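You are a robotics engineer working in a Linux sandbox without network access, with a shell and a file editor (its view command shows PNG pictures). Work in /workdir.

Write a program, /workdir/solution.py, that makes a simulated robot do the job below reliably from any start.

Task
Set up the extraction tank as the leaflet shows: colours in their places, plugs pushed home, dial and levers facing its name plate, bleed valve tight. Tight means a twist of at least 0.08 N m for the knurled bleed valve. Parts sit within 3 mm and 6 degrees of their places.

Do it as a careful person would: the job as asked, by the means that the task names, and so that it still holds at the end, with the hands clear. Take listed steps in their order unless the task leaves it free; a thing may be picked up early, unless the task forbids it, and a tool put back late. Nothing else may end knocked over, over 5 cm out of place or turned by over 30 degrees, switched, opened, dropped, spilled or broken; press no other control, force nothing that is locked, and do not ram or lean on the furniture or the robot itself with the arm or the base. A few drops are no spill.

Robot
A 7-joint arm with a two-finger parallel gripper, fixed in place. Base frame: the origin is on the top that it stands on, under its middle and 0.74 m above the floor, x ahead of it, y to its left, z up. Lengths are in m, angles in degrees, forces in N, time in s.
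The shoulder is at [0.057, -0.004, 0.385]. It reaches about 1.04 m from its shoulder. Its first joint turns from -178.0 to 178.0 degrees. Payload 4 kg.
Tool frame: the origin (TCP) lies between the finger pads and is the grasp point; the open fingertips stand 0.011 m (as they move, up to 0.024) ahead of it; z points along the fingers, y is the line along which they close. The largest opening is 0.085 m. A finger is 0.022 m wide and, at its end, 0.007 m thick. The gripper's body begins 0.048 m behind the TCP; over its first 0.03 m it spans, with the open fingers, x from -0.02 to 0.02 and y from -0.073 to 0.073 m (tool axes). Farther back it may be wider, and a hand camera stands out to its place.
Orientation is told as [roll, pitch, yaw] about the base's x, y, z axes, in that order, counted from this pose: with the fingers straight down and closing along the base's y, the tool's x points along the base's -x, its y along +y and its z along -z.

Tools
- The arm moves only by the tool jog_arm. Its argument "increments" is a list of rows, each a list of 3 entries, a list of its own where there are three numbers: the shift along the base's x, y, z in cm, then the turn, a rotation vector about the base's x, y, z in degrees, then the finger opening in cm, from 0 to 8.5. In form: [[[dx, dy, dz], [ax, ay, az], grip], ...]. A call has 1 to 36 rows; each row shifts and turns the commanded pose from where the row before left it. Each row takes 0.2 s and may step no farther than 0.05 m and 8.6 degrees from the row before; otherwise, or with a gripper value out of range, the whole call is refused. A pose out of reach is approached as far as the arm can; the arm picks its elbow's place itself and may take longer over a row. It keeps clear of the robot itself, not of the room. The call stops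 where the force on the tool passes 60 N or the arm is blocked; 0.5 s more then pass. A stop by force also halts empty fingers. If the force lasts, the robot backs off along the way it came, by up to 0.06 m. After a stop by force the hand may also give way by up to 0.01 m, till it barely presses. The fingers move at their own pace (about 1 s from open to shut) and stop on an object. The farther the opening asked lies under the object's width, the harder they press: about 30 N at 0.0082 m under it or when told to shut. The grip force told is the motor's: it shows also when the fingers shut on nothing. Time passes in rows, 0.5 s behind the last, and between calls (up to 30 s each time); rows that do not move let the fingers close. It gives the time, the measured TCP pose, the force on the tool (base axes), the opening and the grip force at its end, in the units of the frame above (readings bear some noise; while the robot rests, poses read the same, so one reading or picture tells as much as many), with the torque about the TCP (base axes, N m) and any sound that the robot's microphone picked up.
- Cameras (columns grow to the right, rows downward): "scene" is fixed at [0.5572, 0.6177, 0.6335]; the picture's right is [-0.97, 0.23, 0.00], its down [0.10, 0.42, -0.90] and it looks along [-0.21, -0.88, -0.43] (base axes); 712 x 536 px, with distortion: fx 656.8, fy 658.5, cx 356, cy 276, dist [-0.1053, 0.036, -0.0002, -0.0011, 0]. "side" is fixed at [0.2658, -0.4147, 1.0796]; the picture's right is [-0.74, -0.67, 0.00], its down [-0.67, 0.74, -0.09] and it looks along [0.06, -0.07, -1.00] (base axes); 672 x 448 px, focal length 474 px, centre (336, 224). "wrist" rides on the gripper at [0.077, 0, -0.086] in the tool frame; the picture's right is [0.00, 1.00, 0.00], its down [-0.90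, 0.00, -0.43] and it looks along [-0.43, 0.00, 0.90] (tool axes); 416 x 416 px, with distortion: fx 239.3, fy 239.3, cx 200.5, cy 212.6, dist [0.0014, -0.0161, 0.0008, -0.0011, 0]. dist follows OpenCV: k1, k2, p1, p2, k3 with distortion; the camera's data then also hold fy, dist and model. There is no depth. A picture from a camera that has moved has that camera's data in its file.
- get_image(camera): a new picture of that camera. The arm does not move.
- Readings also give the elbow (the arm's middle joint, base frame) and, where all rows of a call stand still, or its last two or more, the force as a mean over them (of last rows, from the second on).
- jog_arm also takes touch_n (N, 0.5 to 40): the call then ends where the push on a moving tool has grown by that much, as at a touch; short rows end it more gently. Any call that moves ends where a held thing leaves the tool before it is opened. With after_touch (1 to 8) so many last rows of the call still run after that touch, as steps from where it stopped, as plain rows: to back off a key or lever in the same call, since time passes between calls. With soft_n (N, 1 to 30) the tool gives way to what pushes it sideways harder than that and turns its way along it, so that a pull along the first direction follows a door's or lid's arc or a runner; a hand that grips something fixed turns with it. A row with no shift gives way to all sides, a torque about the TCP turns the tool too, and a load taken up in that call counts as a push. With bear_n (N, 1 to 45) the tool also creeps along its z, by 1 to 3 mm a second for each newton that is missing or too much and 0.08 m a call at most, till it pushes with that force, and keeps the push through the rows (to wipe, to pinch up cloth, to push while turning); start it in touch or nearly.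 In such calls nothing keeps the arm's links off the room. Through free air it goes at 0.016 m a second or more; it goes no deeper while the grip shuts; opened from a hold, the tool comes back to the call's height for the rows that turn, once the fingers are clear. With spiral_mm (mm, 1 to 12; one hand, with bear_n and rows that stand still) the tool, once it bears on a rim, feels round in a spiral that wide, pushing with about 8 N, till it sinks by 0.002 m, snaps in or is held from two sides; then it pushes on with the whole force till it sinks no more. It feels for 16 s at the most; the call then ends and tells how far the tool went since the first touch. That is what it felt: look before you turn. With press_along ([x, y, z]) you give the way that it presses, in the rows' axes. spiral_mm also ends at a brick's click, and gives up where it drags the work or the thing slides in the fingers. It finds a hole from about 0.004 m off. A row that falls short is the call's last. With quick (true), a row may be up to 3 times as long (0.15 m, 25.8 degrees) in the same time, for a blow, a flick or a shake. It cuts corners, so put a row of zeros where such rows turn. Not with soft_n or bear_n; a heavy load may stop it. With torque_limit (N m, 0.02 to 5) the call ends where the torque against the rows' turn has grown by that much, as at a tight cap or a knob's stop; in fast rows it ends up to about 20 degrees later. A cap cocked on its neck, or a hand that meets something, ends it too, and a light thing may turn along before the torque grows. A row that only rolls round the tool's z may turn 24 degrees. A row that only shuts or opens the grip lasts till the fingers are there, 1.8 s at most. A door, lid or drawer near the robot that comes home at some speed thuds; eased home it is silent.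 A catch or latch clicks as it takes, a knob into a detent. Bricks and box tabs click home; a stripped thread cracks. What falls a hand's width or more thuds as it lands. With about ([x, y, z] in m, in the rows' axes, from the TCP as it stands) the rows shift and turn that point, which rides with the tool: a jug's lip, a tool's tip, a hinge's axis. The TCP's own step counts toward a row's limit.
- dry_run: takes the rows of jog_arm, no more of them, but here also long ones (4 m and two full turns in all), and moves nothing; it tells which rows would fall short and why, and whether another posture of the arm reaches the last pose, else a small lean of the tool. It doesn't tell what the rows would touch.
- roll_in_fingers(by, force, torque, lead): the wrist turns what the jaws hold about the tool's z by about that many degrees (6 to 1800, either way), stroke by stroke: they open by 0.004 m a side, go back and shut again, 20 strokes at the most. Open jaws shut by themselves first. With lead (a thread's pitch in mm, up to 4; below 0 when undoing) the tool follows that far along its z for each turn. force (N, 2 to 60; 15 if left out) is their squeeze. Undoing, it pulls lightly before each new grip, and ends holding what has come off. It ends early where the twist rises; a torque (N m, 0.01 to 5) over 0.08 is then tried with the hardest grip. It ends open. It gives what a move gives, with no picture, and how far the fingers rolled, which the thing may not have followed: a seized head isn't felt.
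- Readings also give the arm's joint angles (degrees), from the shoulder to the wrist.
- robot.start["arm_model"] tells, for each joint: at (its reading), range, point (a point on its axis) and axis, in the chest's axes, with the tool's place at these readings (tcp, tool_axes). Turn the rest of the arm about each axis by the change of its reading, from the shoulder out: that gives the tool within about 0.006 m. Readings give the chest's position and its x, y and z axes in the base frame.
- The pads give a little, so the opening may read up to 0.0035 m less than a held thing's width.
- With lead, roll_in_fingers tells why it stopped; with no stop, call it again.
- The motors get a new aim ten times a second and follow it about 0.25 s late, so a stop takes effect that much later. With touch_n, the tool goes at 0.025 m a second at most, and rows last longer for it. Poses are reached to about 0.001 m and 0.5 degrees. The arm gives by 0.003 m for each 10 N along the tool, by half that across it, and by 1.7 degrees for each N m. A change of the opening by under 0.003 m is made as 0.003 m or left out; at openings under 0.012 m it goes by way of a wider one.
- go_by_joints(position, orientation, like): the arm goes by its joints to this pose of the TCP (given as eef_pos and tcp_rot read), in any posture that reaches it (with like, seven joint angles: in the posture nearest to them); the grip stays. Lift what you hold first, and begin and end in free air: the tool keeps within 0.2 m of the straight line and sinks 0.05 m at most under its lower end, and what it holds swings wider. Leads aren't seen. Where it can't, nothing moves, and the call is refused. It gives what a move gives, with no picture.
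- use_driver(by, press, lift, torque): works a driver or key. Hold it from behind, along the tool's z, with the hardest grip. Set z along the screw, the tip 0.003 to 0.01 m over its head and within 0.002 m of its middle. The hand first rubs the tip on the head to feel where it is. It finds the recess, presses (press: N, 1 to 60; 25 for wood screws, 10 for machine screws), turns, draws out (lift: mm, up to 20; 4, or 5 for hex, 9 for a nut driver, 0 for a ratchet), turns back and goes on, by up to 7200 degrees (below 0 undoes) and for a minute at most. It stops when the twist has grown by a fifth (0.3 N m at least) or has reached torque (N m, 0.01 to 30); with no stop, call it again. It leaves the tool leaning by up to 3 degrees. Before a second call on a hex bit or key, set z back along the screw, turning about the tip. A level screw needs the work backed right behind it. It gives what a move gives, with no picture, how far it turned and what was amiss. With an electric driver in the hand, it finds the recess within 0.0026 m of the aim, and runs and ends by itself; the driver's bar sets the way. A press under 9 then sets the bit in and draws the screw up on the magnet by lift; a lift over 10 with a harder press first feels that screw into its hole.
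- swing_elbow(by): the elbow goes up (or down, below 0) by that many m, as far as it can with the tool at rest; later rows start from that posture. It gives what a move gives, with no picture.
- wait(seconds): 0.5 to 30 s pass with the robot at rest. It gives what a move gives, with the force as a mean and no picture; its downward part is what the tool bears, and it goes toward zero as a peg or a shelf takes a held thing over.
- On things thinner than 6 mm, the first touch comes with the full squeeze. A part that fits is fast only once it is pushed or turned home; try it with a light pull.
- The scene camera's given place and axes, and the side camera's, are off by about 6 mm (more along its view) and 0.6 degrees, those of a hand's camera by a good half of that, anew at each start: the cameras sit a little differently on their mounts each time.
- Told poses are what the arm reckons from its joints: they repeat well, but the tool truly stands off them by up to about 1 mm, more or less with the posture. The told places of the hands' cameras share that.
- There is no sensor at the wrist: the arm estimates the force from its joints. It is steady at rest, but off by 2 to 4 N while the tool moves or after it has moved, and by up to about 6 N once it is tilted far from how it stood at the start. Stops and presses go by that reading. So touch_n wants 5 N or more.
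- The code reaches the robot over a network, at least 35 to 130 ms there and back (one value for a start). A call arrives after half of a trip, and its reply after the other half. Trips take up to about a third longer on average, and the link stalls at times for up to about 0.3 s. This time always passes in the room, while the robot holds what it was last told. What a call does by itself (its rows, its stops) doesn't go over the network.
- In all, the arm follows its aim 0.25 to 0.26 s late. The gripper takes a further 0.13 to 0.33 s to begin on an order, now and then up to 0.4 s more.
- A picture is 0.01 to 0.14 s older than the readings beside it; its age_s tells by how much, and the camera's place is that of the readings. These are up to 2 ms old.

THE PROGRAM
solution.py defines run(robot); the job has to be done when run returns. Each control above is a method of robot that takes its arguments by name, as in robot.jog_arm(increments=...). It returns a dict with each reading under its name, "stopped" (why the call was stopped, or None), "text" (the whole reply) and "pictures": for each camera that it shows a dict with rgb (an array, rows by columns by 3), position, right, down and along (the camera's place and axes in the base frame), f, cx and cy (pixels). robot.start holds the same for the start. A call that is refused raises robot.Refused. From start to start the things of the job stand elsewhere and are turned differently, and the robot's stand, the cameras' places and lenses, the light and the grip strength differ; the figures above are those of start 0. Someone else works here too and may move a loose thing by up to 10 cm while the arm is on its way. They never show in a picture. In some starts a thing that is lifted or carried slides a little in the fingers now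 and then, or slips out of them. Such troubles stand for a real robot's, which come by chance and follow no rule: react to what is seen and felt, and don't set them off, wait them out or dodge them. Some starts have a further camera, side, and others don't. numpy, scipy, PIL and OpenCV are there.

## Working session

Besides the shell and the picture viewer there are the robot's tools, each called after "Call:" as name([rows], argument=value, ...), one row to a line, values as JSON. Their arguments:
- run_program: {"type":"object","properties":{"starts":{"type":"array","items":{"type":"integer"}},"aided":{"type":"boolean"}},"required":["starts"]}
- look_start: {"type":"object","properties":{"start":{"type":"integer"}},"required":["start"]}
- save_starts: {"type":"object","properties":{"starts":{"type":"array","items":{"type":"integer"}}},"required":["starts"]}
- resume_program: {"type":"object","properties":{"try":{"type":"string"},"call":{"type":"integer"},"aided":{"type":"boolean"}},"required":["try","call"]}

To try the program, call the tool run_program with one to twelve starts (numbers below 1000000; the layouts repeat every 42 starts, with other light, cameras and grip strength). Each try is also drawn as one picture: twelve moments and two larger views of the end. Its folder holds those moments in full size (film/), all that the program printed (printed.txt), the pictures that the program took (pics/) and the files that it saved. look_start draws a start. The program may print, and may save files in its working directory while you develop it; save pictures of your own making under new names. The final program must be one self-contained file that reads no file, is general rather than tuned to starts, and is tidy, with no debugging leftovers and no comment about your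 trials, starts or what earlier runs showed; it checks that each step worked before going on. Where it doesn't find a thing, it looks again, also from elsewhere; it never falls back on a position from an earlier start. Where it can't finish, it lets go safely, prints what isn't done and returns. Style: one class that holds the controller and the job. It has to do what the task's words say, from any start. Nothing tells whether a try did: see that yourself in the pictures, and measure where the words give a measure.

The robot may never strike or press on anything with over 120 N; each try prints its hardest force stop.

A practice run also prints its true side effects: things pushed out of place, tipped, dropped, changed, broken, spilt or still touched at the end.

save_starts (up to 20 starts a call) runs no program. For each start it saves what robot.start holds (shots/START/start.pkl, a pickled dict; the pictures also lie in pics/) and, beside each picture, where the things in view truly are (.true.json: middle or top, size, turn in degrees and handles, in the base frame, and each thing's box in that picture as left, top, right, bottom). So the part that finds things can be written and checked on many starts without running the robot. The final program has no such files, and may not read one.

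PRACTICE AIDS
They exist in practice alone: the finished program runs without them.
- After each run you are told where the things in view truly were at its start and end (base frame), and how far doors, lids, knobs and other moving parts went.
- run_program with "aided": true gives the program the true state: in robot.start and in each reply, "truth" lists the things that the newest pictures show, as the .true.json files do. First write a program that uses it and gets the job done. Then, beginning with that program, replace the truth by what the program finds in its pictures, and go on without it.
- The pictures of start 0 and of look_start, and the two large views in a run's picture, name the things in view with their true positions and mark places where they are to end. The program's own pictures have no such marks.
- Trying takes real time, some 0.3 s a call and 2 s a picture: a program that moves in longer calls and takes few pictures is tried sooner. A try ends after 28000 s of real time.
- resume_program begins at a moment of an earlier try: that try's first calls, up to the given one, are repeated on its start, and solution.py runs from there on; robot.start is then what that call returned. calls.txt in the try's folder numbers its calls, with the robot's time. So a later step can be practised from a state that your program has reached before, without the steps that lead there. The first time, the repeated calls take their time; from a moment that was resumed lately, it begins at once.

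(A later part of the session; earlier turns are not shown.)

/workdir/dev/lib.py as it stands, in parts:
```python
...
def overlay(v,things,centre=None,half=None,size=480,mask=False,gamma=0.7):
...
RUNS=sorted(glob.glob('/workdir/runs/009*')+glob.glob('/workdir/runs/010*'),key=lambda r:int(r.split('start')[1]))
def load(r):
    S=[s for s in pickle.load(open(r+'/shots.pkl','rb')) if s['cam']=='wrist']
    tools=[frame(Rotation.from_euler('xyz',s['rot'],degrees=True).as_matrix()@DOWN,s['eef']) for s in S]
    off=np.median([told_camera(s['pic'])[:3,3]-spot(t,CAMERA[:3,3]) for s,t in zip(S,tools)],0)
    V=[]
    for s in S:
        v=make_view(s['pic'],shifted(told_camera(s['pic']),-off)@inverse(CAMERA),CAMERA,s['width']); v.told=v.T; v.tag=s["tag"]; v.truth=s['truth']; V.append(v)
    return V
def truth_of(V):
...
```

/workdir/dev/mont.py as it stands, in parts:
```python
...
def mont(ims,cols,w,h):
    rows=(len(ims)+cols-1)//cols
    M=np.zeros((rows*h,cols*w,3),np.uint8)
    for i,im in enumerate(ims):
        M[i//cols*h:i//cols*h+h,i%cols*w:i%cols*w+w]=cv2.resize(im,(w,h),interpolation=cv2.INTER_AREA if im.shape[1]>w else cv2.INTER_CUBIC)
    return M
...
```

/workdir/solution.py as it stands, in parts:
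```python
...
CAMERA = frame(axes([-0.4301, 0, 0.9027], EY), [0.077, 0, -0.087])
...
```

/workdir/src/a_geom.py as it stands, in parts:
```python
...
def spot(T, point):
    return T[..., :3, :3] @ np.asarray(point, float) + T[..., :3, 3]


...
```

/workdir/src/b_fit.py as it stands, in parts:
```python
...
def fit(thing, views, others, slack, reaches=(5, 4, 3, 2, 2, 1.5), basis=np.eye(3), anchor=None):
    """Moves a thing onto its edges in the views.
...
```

```bash
cd /workdir; for f in lib models dims t_big t_small collect truth show mont; do echo "## $f"; cat dev/$f.py; done
```

```text
## lib
import pickle,sys,glob,os,time
for f in sorted(glob.glob('/workdir/src/[a-c]*.py')):
    exec(compile(open(f).read(),f,'exec'))
np.set_printoptions(precision=4,suppress=True,linewidth=200)
sys.path.insert(0,'/workdir/dev')
from mont import mont
CAM=frame(axes([-0.4301,0,0.9027],[0,1,0]),[0.077,0,-0.087])
def rawview(s):
    p=s['pic']; v=SimpleNamespace(lens=lens_of(p),T=told_camera(p),rgb=p['rgb'],image=cv2.GaussianBlur(p['rgb'].astype(np.float32),(0,0),0.5))
    v.told=v.T; v.tool=frame(Rotation.from_euler('xyz',s['rot'],degrees=True).as_matrix()@DOWN,s['eef'])
    v.free=hand_mask(v.lens,CAM,s.get('width',0.085)); return v
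def overlay(v,things,centre=None,half=None,size=480,mask=False,gamma=0.7):
    im=(255*(v.rgb[:,:,::-1]/255.)**gamma).astype(np.uint8)
    if centre is None: c=(v.lens.size-1)/2; half=max(v.lens.size)/2
    else: c=project(v,np.array(centre)[None])[0]
    k=size/(2*half); M=np.array([[k,0,size/2-k*c[0]],[0,k,size/2-k*c[1]]])
    im=cv2.warpAffine(im,M,(size,size),flags=cv2.INTER_CUBIC)
    if mask:
        m=cv2.warpAffine(v.free,M,(size,size)); cv2.drawContours(im,cv2.findContours(m,cv2.RETR_LIST,cv2.CHAIN_APPROX_NONE)[0],-1,(255,0,0),1)
    for t in things:
        P,_=outline(t.body,spot(inverse(t.T),v.T[:3,3])); P=P[visible(v,t,[o for o in things if o is not t],P)]
        for u in project(v,carry(t.T,P))@M[:,:2].T+M[:,2]:
            cv2.circle(im,(int(u[0]*8),int(u[1]*8)),6 if k>2 else 3,(255,0,255),-1,cv2.LINE_AA,3)
    return im
def ortho(v,T,hx,hy,k):
    X,Y=np.meshgrid(np.arange(-hx,hx,1/k),np.arange(hy,-hy,-1/k))
    P=carry(T,np.stack([X,Y,0*X],-1).reshape(-1,3)*MM).reshape(X.shape+(3,))
    return (255*(sample(v.rgb,project(v,P))[:,:,::-1]/255.)**.6).astype(np.uint8)
RUNS=sorted(glob.glob('/workdir/runs/009*')+glob.glob('/workdir/runs/010*'),key=lambda r:int(r.split('start')[1]))
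def load(r):
    S=[s for s in pickle.load(open(r+'/shots.pkl','rb')) if s['cam']=='wrist']
    tools=[frame(Rotation.from_euler('xyz',s['rot'],degrees=True).as_matrix()@DOWN,s['eef']) for s in S]
    off=np.median([told_camera(s['pic'])[:3,3]-spot(t,CAMERA[:3,3]) for s,t in zip(S,tools)],0)
    V=[]
    for s in S:
        v=make_view(s['pic'],shifted(told_camera(s['pic']),-off)@inverse(CAMERA),CAMERA,s['width']); v.told=v.T; v.tag=s["tag"]; v.truth=s['truth']; V.append(v)
    return V
def truth_of(V):
    out={}
    for v in V:
        for t in v.truth or []:
            k=t['name']
            if k=='white stopcock':
                k=next((n for n,o in out.items() if 'stopcock' in n and np.linalg.norm(np.subtract(o['centre'],t['centre']))<0.008),'white stopcock %d'%sum('white stopcock' in n for n in out))
            out.setdefault(k,t)
    return out
## models
D=dict(tr=9,ti=7.6,tb0=30,tb1=45,tbr=9.2,
 ctr=2.9,ctl=9,cr=9,cc=12,cb0=41,cb1=63,cbr=9.3,cf=11,cfz=69,ci=7.6,ch=71,
 str=2.9,stl=9,sr=7.3,sh=35,si=3.3,sz=20,ss=2.5,p0=11.5,p1=18.5,pz0=11.5,pz1=28.5,pw=2.2,
 gr=21,gw=10,gz=46,gd=19,gs=4.5,gh0=13,gh1=20,ghr=6.5,gn=4,
 vr=13,v0=17,vs=5,vh=29)
if os.path.exists('/workdir/dev/D.pkl'): D.update(pickle.load(open('/workdir/dev/D.pkl','rb')))
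def attitudes(*groups):
    return np.concatenate([(turn(EZ,np.arange(0,360,step))[:,None]@turn(EX,tip)@turn(EZ,np.array(rolls,float))).reshape(-1,3,3) for step,tip,rolls in groups])
SM=dict(slack=[5,5,5,15,15,15]); BIG=dict(slack=[20,20,.01,.01,.01,10],round=False,pitch=4,rests=attitudes((20,0,[0])))
def tube(d,c='red'): return shape(rods=[post(d['tr'],0,50,'grey'),post(d['tbr'],d['tb0'],d['tb1'],c)],holes=[(0,0,2,50,d['ti'])],foot=.009,round=True,mark=(c,[0,0,37.],7),heights=[9,16,23,30,37,44],rests=attitudes((360,0,[0]),(360,180,[0]),(20,90,[0]),(45,60,[0])),**SM)
def cart(d,c='red'): return shape(rods=[post(d['ctr'],0,d['ctl'],'white'),post(d['cr'],d['cc'],d['cfz'],'white'),post(d['cbr'],d['cb0'],d['cb1'],c),post(d['cf'],d['cfz'],d['ch'])],holes=[(0,0,35,d['ch'],d['ci'])],foot=.003,round=True,mark=(c,[0,0,52.],7),heights=np.arange(10,75,7),rests=attitudes((360,0,[0]),(360,180,[0]),(60,15,[0]),(20,88,[0]),(30,70,[0]),(30,106,[0])),**SM)
def cock(d): return shape(rods=[post(d['str'],0,d['stl'],'white'),post(d['sr'],d['stl'],d['sh'],'white'),((0,-6,d['sz']),(0,-d['p0'],d['sz']),d['ss'],None)],boxes=[(-d['pw'],d['pw'],-d['p1'],-d['p0'],d['pz0'],d['pz1'],'orange')],holes=[(0,0,26,d['sh'],d['si'])],foot=.003,round=False,mark=('orange',[0,-15,20.],5),heights=np.arange(3,40,5),rests=attitudes((30,0,[0]),(45,180,[0]),(24,90,[-75,75,-130,130])),**SM)
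def gauge(d): return shape(rods=[post(d['gs'],0,d['gh0'],'yellow'),post(d['ghr'],d['gh0'],d['gh1'],'yellow'),post(d['gn'],d['gh1'],27),((0,-d['gw'],d['gz']),(0,d['gw'],d['gz']),d['gr'],'black'),((0,-d['gw']-.3,d['gz']),(0,-d['gw'],d['gz']),d['gd'],'white')],foot=.0045,round=False,mark=('black',[0,0,46.],12),heights=[11,20,30,45,55],rests=attitudes((30,0,[0]),(30,88,[0,180]),(45,40,[0,180])),**SM)
def valve(d): return shape(rods=[post(d['vs'],0,d['v0']),post(d['vr'],d['v0'],d['vh'],'yellow')],foot=.0048,round=True,mark=('yellow',[0,0,23.],8),heights=[6,13,22,32],rests=attitudes((360,0,[0]),(360,180,[0]),(30,70,[0]),(30,90,[0])),**SM)
def halo(x,y,c='table'): return [(p,EZ*(x*y/15),c) for a,b in rim_lines(x,y,0) for p in stations(a,b,25)]
TANK=shape(boxes=[(-88,88,-50,50,0,9,'grey')],lines=rim_lines(88,50,72)+rim_lines(80,42,72),patches=halo(98,60),mark=('grey',[0,0,9.],20),heights=[9],**BIG)
RACK=shape(boxes=[(-79,79,-41,41,0,3.5,'white'),(-66,66,-16,16,3.5,30,'white')],holes=[(x,0,3,30,9.8) for x in(-46,0,46)],patches=halo(89,51,'tinted')+[((x,0,30.1),EZ*100,'black') for x in(-46,0,46)],mark=('white',[0,0,15.],14),heights=[21],**BIG)
LID=shape(boxes=[(-88,88,-50,50,8,16,'teal'),(-62,62,-13,13,16,30,'teal')],rods=[post(9.7,16,30,'yellow',x,33) for x in(-66,66)],holes=[(x,0,21,30,3.4) for x in(-46,0,46)]+[(-66,33,19,30,5.3),(66,33,19,30,5.6)],mark=('teal',[0,0,20.],20),heights=[26],**BIG)
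BOARD=shape(boxes=[(-85,85,-120,120,0,6,'grey'),(-72,72,-105,50,6,20,'grey'),(-72,72,64,106,6,24,'grey')],holes=[(x,y,11,20,3.5) for x in(-50,0,50) for y in(28,-25)]+[(x,85,6,24,10) for x in(-50,0,50)]+[(x,-85,9,20,5) for x in(-40,40)],patches=halo(95,130),mark=('grey',[0,0,15.],25),heights=[15],**BIG)
def leaflet():
    up=turn(EX,63.3)@EY; on=lambda x,s:np.array([x,-96,0])+s*up; face=1000*np.cross(EX,up)
    frames=[(-210,210,0,297),(77,195,14,85)]
    lines=[(on(*a[:2]),on(*b[:2])) for f in frames for a,b in box_lines((*f,0,0))[:4]]
    return shape(lines=lines,glass=[(-212,212,on(0,s)[1]-2,100,0,on(0,s+24.75)[2]) for s in np.arange(12)*24.75],
      patches=[(on(x,s),face,'grey') for x in (-195,-70,65,203) for s in (7,40,90,180)]+[(on(x,s),face,'teal') for x in (85,110,136,160,187) for s in (22,72)]+[((x,-111,0),EZ*1000,'table') for x in np.linspace(-200,200,15)],
      mark=('teal',on(136,50),20),heights=[45],**BIG)
LEAFLET=leaflet()
## dims
exec(open('/workdir/dev/lib.py').read())
def calib(items,views,dims,free,iters=(6,5,4,3,3,2,2,1.5,1.5,1.5),delta=None,he=True,verbose=True):
    """items: (maker, thing, slack, view indexes)"""
    delta=np.eye(4) if delta is None else delta
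    nI=len(items); nV=len(views); keys=list(free); jit=np.zeros((nV,6))
    N=6+6*nI+len(keys)+6*nV
    anchors=[it[1].T for it in items]
    for reach in iters:
        for v,j in zip(views,jit): v.T=nudged(v.told@delta,j)
        for mk,t,_,_ in items: t.body=mk(dims)
        H=np.zeros((N,N)); g=np.zeros(N); res=[]
        for i,(mk,t,sl,vi) in enumerate(items):
            alt={}
            for k in keys:
                for e in (0.02,-0.02):
                    b=mk({**dims,k:dims[k]+e})
                    if len(outline(b,np.ones(3))[0])==len(outline(t.body,np.ones(3))[0]): alt[k]=(b,e); break
            for j in vi:
                v=views[j]; q=edge_rows(v,t,[o[1] for o in items if o[1] is not t],reach)
                if len(q.offset)==0: continue
                eye=spot(inverse(t.T),v.T[:3,3]); P0=outline(t.body,eye)[0][q.seen]
                J=np.zeros((len(P0),N)); J[:,:6]=q.by_camera*he; J[:,6+6*i:12+6*i]=q.by_pose
                for n,k in enumerate(keys):
                    if k in alt:
                        d=(outline(alt[k][0],eye)[0][q.seen]-P0)/alt[k][1]@t.T[:3,:3].T
                        J[:,6+6*nI+n]=np.sum(d*q.normal,1)
                B=np.kron(np.eye(2),v.T[:3,:3]); o=6+6*nI+len(keys)+6*j
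                J[:,o:o+6]=q.by_camera@B.T
                w=trust(q,reach)/(0.4*reach)**2
                H+=J.T@(J*w[:,None]); g+=J.T@(w*q.offset); res.append(np.c_[q.offset,w])
            pr=1/(np.array(sl)*([MM]*3+[np.pi/180]*3))**2
            st=np.r_[t.T[:3,3]-anchors[i][:3,3],np.radians(rotvec(t.T[:3,:3]@anchors[i][:3,:3].T))]
            H[6+6*i:12+6*i,6+6*i:12+6*i]+=np.diag(pr); g[6+6*i:12+6*i]-=pr*st
        H[:6,:6]+=np.diag([1/.003**2]*3+[1/.01**2]*3)
        for n in range(len(keys)): H[6+6*nI+n,6+6*nI+n]+=1/2**2
        o=6+6*nI+len(keys); pj=np.tile([1/.0004**2]*3+[1/.001**2]*3,nV)
        H[o:,o:]+=np.diag(pj); g[o:]-=pj*jit.ravel()
        x=np.linalg.solve(H,g)
        delta=delta@nudged(np.eye(4),x[:6]); jit+=x[o:].reshape(-1,6)
        for i,it in enumerate(items): it[1].T=nudged(it[1].T,x[6+6*i:12+6*i])
        for n,k in enumerate(keys): dims[k]+=x[6+6*nI+n]
    res=np.concatenate(res); sd=np.sqrt(np.diag(np.linalg.inv(H)))
    if verbose:
        print('rms',np.sqrt(np.average(res[:,0]**2,weights=res[:,1])),'delta',delta[:3,3]/MM,rotvec(delta[:3,:3]),'sd',sd[:3]/MM)
        print({k:(round(float(dims[k]),1),round(float(sd[6+6*nI+n]),1)) for n,k in enumerate(keys)})
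    for v,j in zip(views,jit): v.T=nudged(v.told@delta,j); v.jit=j
    return delta
def rect(hx,hy,z): return box_lines((-hx,hx,-hy,hy,z,z))[:4]
def tank(d): return shape(boxes=[(-d['tx'],d['tx'],-d['ty'],d['ty'],0,d['tf']),(-d['nx'],d['nx'],-d['ty']-1,-d['ty'],d['n0'],d['n1'])],lines=rect(d['tx'],d['ty'],d['th'])+rect(d['ix'],d['iy'],d['th']),pitch=4)
def rack(d): return shape(boxes=[(-d['rx'],d['rx'],-d['ry'],d['ry'],0,d['rp']),(-d['rbx'],d['rbx'],-d['rby'],d['rby'],d['rp'],d['rh'])],rings=[(k*d['rs'],0,d['rh'],d['rr']) for k in(-1,0,1)],pitch=4)
def lid(d): return shape(boxes=[(-d['lx'],d['lx'],-d['ly'],d['ly'],d['l0'],d['l1']),(-d['lbx'],d['lbx'],-d['lby'],d['lby'],d['l1'],d['lh'])],rods=[post(d['gr'],d['l1'],d['gh'],-d['gx'],d['gy']),post(d['vr'],d['l1'],d['vh'],d['vx'],d['vy'])],rings=[(k*d['ls'],0,d['lh'],d['lr']) for k in(-1,0,1)]+[(-d['gx'],d['gy'],d['gh'],d['gi']),(d['vx'],d['vy'],d['vh'],d['vi'])],pitch=4)
def board(d): return shape(boxes=[(-d['bx'],d['bx'],-d['by'],d['by'],0,d['bp']),(-d['px'],d['px'],d['p0'],d['p1'],d['bp'],d['ph']),(-d['hx'],d['hx'],d['h0'],d['h1'],d['bp'],d['hh'])],rings=[(k*d['bs'],d['y1'],d['ph'],d['br']) for k in(-1,0,1)]+[(k*d['bs'],d['y2'],d['ph'],d['br']) for k in(-1,0,1)]+[(k*d['bs'],d['y3'],d['hh'],d['hr']) for k in(-1,0,1)]+[(-d['x4'],d['y4'],d['ph'],d['r4'])],pitch=4)
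D=dict(tx=88,ty=50,tf=6,th=72,ix=80,iy=42,nx=45,n0=3,n1=17,rx=79,ry=41,rp=4,rbx=66,rby=16,rh=30,rs=46,rr=9.7,
 lx=88,ly=50,l0=8,l1=16,lbx=63,lby=13,lh=28,gr=10,gh=30,gx=68,gy=34,vr=10,vh=30,vx=68,vy=34,ls=47,lr=4,gi=5,vi=5,
 bx=85,by=120,bp=6,px=73,p0=-105,p1=50,ph=20,hx=73,h0=64,h1=106,hh=24,bs=50,y1=28,y2=-25,y3=85,br=3.5,hr=9.8,x4=40,y4=-85,r4=4.5)
if __name__=='__main__':
    S=pickle.load(open('/workdir/runs/007_start21/shots.pkl','rb'))[:21]
    V=[rawview(s) for s in S]
    th=lambda x,y,z,a:SimpleNamespace(T=frame(turn(EZ,a),[x,y,z]))
    sl=[3,3,.05,.02,.02,2]; al=range(len(V))
    items=[(tank,th(.564,-.223,0,167),sl,[0,4,5,6,7,8,9]),(rack,th(.805,-.319,.006,133),sl,[4,5]+list(range(10,21))),(lid,th(.718,-.401,.006,133),sl,[4,5]+list(range(10,21))),(board,th(.407,-.046,0,135),sl,[0,1,2,3,6,8])]
    dl=calib(items,V,D,[],iters=(6,5,4,3))
    dl=calib(items,V,D,list(D),iters=(4,4,3,3,3,2,2,2,1.5,1.5,1.5),delta=dl)
    for it in items: print(it[1].T[:3,3],heading(it[1].T[:3,0]))
    for v in V[::2]: print(v.jit[:3]/MM,np.degrees(v.jit[3:]),((v.tool@CAM)[:3,3]-v.told[:3,3])/MM)
    T=[it[1] for it in items]
    cv2.imwrite('/workdir/viz/a.png',mont([overlay(V[i],T,T[k].T[:3,3]+[0,0,.02],h,640,True) for i,k,h in[(3,3,170),(5,0,150),(6,0,150),(12,2,110),(13,2,110),(18,1,110)]],3,640,640))
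## t_big
exec(open('/workdir/dev/lib.py').read()); exec(open('/workdir/dev/models.py').read())
rng=np.random.default_rng(0); ims=[]
for r in RUNS:
    V=load(r); TR=truth_of(V); V=V[:3]; cast=colour_cast(V)
    for v in V: v.maps=colour_maps(v,cast)
    out=[]; c=V[0].T[:3,3]*[1,1,0]; top=table_top(V); th=[]
    for name,body in (('leaflet',LEAFLET),('cartridge board',BOARD),('extraction tank',TANK),('teal tank lid',LID),('white tube rack',RACK)):
        t0=time.time(); res=candidates(body,V,[],c,0.6,top,rng); t=res[0]; tr=TR.get(name,dict(centre=[0,0],yaw=0)); th.append(t)
        e=np.linalg.norm(t.T[:2,3]-tr['centre'][:2])
        alt=[a for a in res if np.linalg.norm(a.T[:2,3]-t.T[:2,3])>0.04]
        out.append('%s e%.0f y%.0f %.2f/%s'%(name.split()[-1],e/MM,wrap(heading(t.T[:3,0])-tr['yaw']),t.merit,'%.2f'%alt[0].merit if alt else '-'))
    print(r[-7:],' | '.join(out),'%.1fs'%(time.time()-t0)); ims.append(overlay(V[0],th,size=416))
cv2.imwrite('/workdir/viz/a.png',mont(ims[:8],4,416,416))
## t_small
exec(open('/workdir/dev/lib.py').read()); exec(open('/workdir/dev/models.py').read())
exec(open('/workdir/dev/dims.py').read().split('def rect')[0].split('\n',1)[1])
rng=np.random.default_rng(0); ims=[]; store={}
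for r in RUNS[int(sys.argv[1])::2]:
    A=load(r); TR=truth_of(A); cast=colour_cast(A[:3]); V=A[3:8]
    for v in A[:8]: v.maps=colour_maps(v,cast)
    top=table_top(A[:3]); tr=TR['cartridge board']
    board=SimpleNamespace(body=BOARD,T=frame(turn(EZ,tr['yaw']),[*tr['centre'][:2],0]))
    delta=calib([(lambda d:BOARD,board,[5,5,.05,.02,.02,2],range(8))],A[:8],{},[],verbose=False)
    for v in A[8:]: v.T=v.tool@CAMERA@delta
    tr=TR['extraction tank']; tank=SimpleNamespace(body=TANK,T=frame(turn(EZ,tr['yaw']),[*tr['centre'][:2],0]))
    out=[]; th=[]; t0=time.time()
    for name,body in [(c+' sorbent cartridge',cart(D,c)) for c in ('red','yellow','blue')]+[('vacuum gauge',gauge(D)),('knurled bleed valve',valve(D))]+[(c+' collection tube',tube(D,c)) for c in ('red','yellow','blue')]+[('white stopcock',cock(D))]*3:
        res=candidates(body,V,[board,tank]+th,board.T[:3,3],0.28,top,rng)
        if not res: out.append(name+' NONE'); continue
        t=res[0]; k=min([k for k in TR if k.startswith(name)],key=lambda k:np.linalg.norm(spot(t.T,body.middle)-TR[k]['centre']))
        e=np.linalg.norm(spot(t.T,body.middle)-TR[k]['centre']); t.name=k; th.append(t); et=abs(between(t.T[:3,2],EZ)-TR[k]['tilt'])
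        out.append('%s %.2f%s%s'%(k[0]+k.split()[1][:4],t.merit,' ERR%.0f'%(e/MM) if e>0.006 else '',' TILT%.0f'%et if et>8 else ''))
    print(r[-7:],' '.join(out),'%.0fs'%(time.time()-t0)); ims.append(overlay(V[0],th,board.T[:3,3],150,640))
    store[r]=(delta,board.T,{t.name:t.T for t in th})
pickle.dump(store,open('/workdir/dev/store%s.pkl'%sys.argv[1],'wb'))
cv2.imwrite('/workdir/viz/a%s.png'%sys.argv[1],mont(ims[:6],3,640,640))
## collect


import pickle,time
class Spy:
    def __init__(s,r): s.r=r; s.start=r.start; s.Refused=r.Refused; s.truth={}; s.shots=[]; s.tag=''; s.last=r.start; s.see(r.start)
    def see(s,r):
        for t in r.get('truth') or []:
            k=t['name']
            if k=='white stopcock':
                k=next((n for n,o in s.truth.items() if 'stopcock' in n and np.linalg.norm(np.subtract(o['centre'],t['centre']))<0.008),'white stopcock %d'%sum('stopcock' in n for n in s.truth))
            s.truth[k]=t
    def __getattr__(s,n):
        def f(**kw):
            r=getattr(s.r,n)(**kw); s.see(r)
            if 'eef_pos' in r:
                s.last=r
                if r['stopped']: print('STOP',n,r['stopped'])
                if n=='go_by_joints':
                    e=np.abs(np.subtract(r['joint angles'],kw['like'])).max()
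                    if e>6: print('qerr',np.round(np.subtract(r['joint angles'],kw['like'])))
            if n=='get_image': s.shots.append(dict(tag=s.tag,cam=kw['camera'],pic=r['pictures'][kw['camera']],truth=r.get('truth'),eef=s.last['eef_pos'],rot=s.last['tcp_rot'],width=s.last['width'],clock=s.last['clock']))
            return r
        return f
def run(robot):
    r=Spy(robot); j=TankJob(r)
    def sync():
        for k,t in r.truth.items():
            h=np.array(t['size'])*500
            if t['tilt']>20: h[:2]=h.max()
            if np.linalg.norm(t['centre'][:2])<1.1: j.things[k]=SimpleNamespace(T=frame(turn(EZ,t['yaw']),t['centre']),body=shape(boxes=[(-h[0],h[0],-h[1],h[1],-h[2],h[2])],pitch=30))
    def look(tag,*a,**k):
        r.tag=tag; t=time.process_time(); v=j.look_at(*a,**k); sync()
        if v is None: print(tag,'FAIL')
        return v
    p=robot.start['pictures']['scene']; v=SimpleNamespace(lens=lens_of(p),T=told_camera(p))
    g=np.arange(-0.85,0.85,0.01); P=np.stack(np.broadcast_arrays(g[None],g[:,None],0.),-1)
    im=sample(p['rgb'],project(v,P)); f=im.astype(float)+5
    green=np.log(f[...,1]/np.sqrt(f[...,0]*f[...,2])); rr=np.hypot(P[...,0],P[...,1]); ring=(rr>0.35)&(rr<0.85)&(im.sum(2)>0)
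    h=heading(P[ring&(green>0.65*np.percentile(green[ring],92))].mean(0))
    j.line(shifted(j.aim,[0,0,0.40-j.aim[2,3]]),0.04); sync()
    at=lambda d,a:turn(EZ,a)@EX*d
    look('over',at(0.58,h),0.5,(0,))
    look('over',at(0.78,h-8),0.48,(15,25),side=at(-0.4,h)+EZ)
    look('over',at(0.42,h+22),0.45,(0,15))
    c=np.array(r.truth['cartridge board']['centre']); seen=[]
    seen.append(look('board',c,0.32,(0,)))
    for a in (45,135,225,315):
        d=turn(EZ,r.truth['cartridge board']['yaw']+a)@EX
        seen.append(look('board',c+0.04*d,0.27,(20,30),side=d*0.5+EZ))
    for k in list(r.truth):
        if any(w in k for w in ('collection','sorbent','white stopcock','vacuum gauge','bleed')) and np.linalg.norm(r.truth[k]['centre'][:2])<0.85:
            c=np.array(r.truth[k]['centre']); a=look(k,c,0.17,(15,25))
            if a: look(k,c,0.17,(15,25,35),unlike=[a])
    for k,d in (('extraction tank',0.24),('teal tank lid',0.22),('white tube rack',0.22)):
        c=np.array(r.truth[k]['centre']); a=look(k,c,d,(0,15,30))
        if a: look(k,c,d,(0,15,30,40),unlike=[a])
    pickle.dump(r.shots,open('shots.pkl','wb'))
## truth
import json,glob,pickle,numpy as np
def things(s):
    th={}
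    for f in glob.glob(f'/workdir/shots/{s}/pics/*.true.json'):
        for t in json.load(open(f))['things']:
            th.setdefault((t['name'],tuple(t['centre'])),t)
    return list(th.values())
def get(s,name):
    return [t for t in things(s) if name in t['name']]
## show
import pickle,sys,cv2,numpy as np
sys.path.insert(0,'/workdir/dev')
from mont import mont
S=pickle.load(open(sys.argv[1]+'/shots.pkl','rb'))
idx=[int(i) for i in sys.argv[2].split(',')]
crop=int(sys.argv[3]); cols=int(sys.argv[4]); size=int(sys.argv[5])
ims=[]
for i in idx:
    p=S[i]['pic']; im=p['rgb'][:,:,::-1]
    if crop: 
        cx,cy=int(p['cx']),int(p['cy']); im=im[max(0,cy-crop):cy+crop,max(0,cx-crop):cx+crop]
    im=cv2.resize(im,(size,size),interpolation=cv2.INTER_CUBIC); cv2.putText(im,f"{i} {S[i]['tag']}",(3,15),0,.5,(0,0,255),1)
    ims.append(im)
cv2.imwrite('/workdir/viz/a.png',mont(ims,cols,size,size))
## mont
import pickle, numpy as np, cv2,sys
def mont(ims,cols,w,h):
    rows=(len(ims)+cols-1)//cols
    M=np.zeros((rows*h,cols*w,3),np.uint8)
    for i,im in enumerate(ims):
        M[i//cols*h:i//cols*h+h,i%cols*w:i%cols*w+w]=cv2.resize(im,(w,h),interpolation=cv2.INTER_AREA if im.shape[1]>w else cv2.INTER_CUBIC)
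    return M
if __name__=='__main__':
  for cam in ['scene','side']:
    for k in range(4):
        ims=[]
        for s in range(k*12,min(46,k*12+12)):
            st=pickle.load(open(f'shots/{s}/start.pkl','rb'))
            im=st['pictures'][cam]['rgb'][:,:,::-1].copy()
            cv2.putText(im,str(s),(10,40),0,1.2,(0,255,255),2)
            ims.append(im)
        cv2.imwrite(f'viz/m_{cam}{k}.png',mont(ims,4,480,360))
```

```bash
cd /workdir; ls viz | head -50; cat > dev/calib_small.py <<'E'
exec(open('/workdir/dev/lib.py').read()); exec(open('/workdir/dev/models.py').read())
exec(open('/workdir/dev/dims.py').read().split('def rect')[0].split('\n',1)[1])
store={**pickle.load(open('/workdir/dev/store0.pkl','rb')),**pickle.load(open('/workdir/dev/store1.pkl','rb'))}
kind=sys.argv[1]; ims=[]
mk={'collection':tube,'sorbent':cart,'stopcock':cock,'gauge':gauge,'bleed':valve}[kind]
for r in RUNS:
    A=load(r); delta,bT,poses=store[r]; TR=truth_of(A)
    for v in A: v.T=v.tool@CAMERA@delta
    for k,T in poses.items():
        if kind not in k: continue
        V=[v for v in A if v.tag==k]
        if not V: continue
        t=SimpleNamespace(body=mk(D),T=T); fit(t,V,[],[3,3,3,8,8,8])
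        for v in V[:1]:
            c=spot(t.T,t.body.middle)
            ims.append((TR[k]['tilt'],overlay(v,[],c,60,400)))
        break
ims.sort(key=lambda a:-a[0])
cv2.imwrite('/workdir/viz/a_%s.png'%kind,mont([i for _,i in ims[:8]],4,400,400))
E
for k in collection sorbent stopcock gauge bleed; do python dev/calib_small.py $k; done; python -c "
import cv2,numpy as np
a=[cv2.imread('/workdir/viz/a_%s.png'%k) for k in ('collection','sorbent')]; cv2.imwrite('/workdir/viz/a.png',np.vstack(a))
a=[cv2.imread('/workdir/viz/a_%s.png'%k) for k in ('stopcock','gauge')]; cv2.imwrite('/workdir/viz/b.png',np.vstack(a))"; python - <<'E'
import json,glob
seen={}
for f in glob.glob('/workdir/shots/0/pics/*.true.json'):
    for t in json.load(open(f))['things']:
        seen.setdefault(t['name'],t)
for k,t in seen.items(): print({a:b for a,b in t.items() if a!='box'})
E
```

```text
a.png
a0.png
a1.png
b.png
m_scene0.png
m_scene1.png
m_scene2.png
m_scene3.png
m_side0.png
m_side1.png
m_side2.png
m_side3.png
{'name': 'extraction tank', 'centre': [0.31, -0.461, 0.036], 'size': [0.176, 0.1, 0.072], 'yaw': -169.0, 'tilt': 0, 'foot_top_z': [0.0, 0.072]}
{'name': 'white tube rack', 'centre': [0.351, -0.745, 0.021], 'size': [0.158, 0.082, 0.03], 'yaw': 112.0, 'tilt': 0, 'foot_top_z': [0.006, 0.036]}
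{'name': 'teal tank lid', 'centre': [0.208, -0.817, 0.021], 'size': [0.176, 0.1, 0.03], 'yaw': -70.0, 'tilt': 0, 'foot_top_z': [0.006, 0.036]}
{'name': 'red collection tube', 'centre': [0.17, -0.27, 0.031], 'size': [0.018, 0.018, 0.05], 'yaw': 90.0, 'tilt': 0, 'foot_top_z': [0.006, 0.056]}
{'name': 'yellow collection tube', 'centre': [0.125, -0.293, 0.025], 'size': [0.018, 0.018, 0.05], 'yaw': -65.0, 'tilt': 0, 'foot_top_z': [0.0, 0.05]}
{'name': 'blue collection tube', 'centre': [0.17, -0.32, 0.031], 'size': [0.018, 0.018, 0.05], 'yaw': 90.0, 'tilt': 0, 'foot_top_z': [0.006, 0.056]}
{'name': 'vacuum gauge', 'centre': [0.34, -0.31, 0.043], 'size': [0.042, 0.02, 0.067], 'yaw': 90.0, 'tilt': 0, 'foot_top_z': [0.009, 0.076]}
{'name': 'knurled bleed valve', 'centre': [0.34, -0.23, 0.024], 'size': [0.026, 0.026, 0.029], 'yaw': 90.0, 'tilt': 0, 'foot_top_z': [0.009, 0.038]}
{'name': 'white stopcock', 'centre': [0.116, -0.335, 0.006], 'size': [0.015, 0.026, 0.035], 'yaw': -50.0, 'tilt': 90, 'foot_top_z': [-0.005, 0.016]}
{'name': 'red sorbent cartridge', 'centre': [0.201, -0.142, 0.01], 'size': [0.022, 0.022, 0.071], 'yaw': -92.0, 'tilt': 88, 'foot_top_z': [-0.004, 0.024]}
{'name': 'yellow sorbent cartridge', 'centre': [0.367, -0.163, 0.01], 'size': [0.022, 0.022, 0.071], 'yaw': 92.0, 'tilt': 88, 'foot_top_z': [-0.004, 0.024]}
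{'name': 'blue sorbent cartridge', 'centre': [0.28, -0.157, 0.012], 'size': [0.022, 0.022, 0.071], 'yaw': 9.0, 'tilt': 82, 'foot_top_z': [-0.005, 0.03]}
{'name': 'cartridge board', 'centre': [0.255, -0.27, 0.012], 'size': [0.17, 0.24, 0.024], 'yaw': 90.0, 'tilt': 0, 'foot_top_z': [0.0, 0.024]}
```

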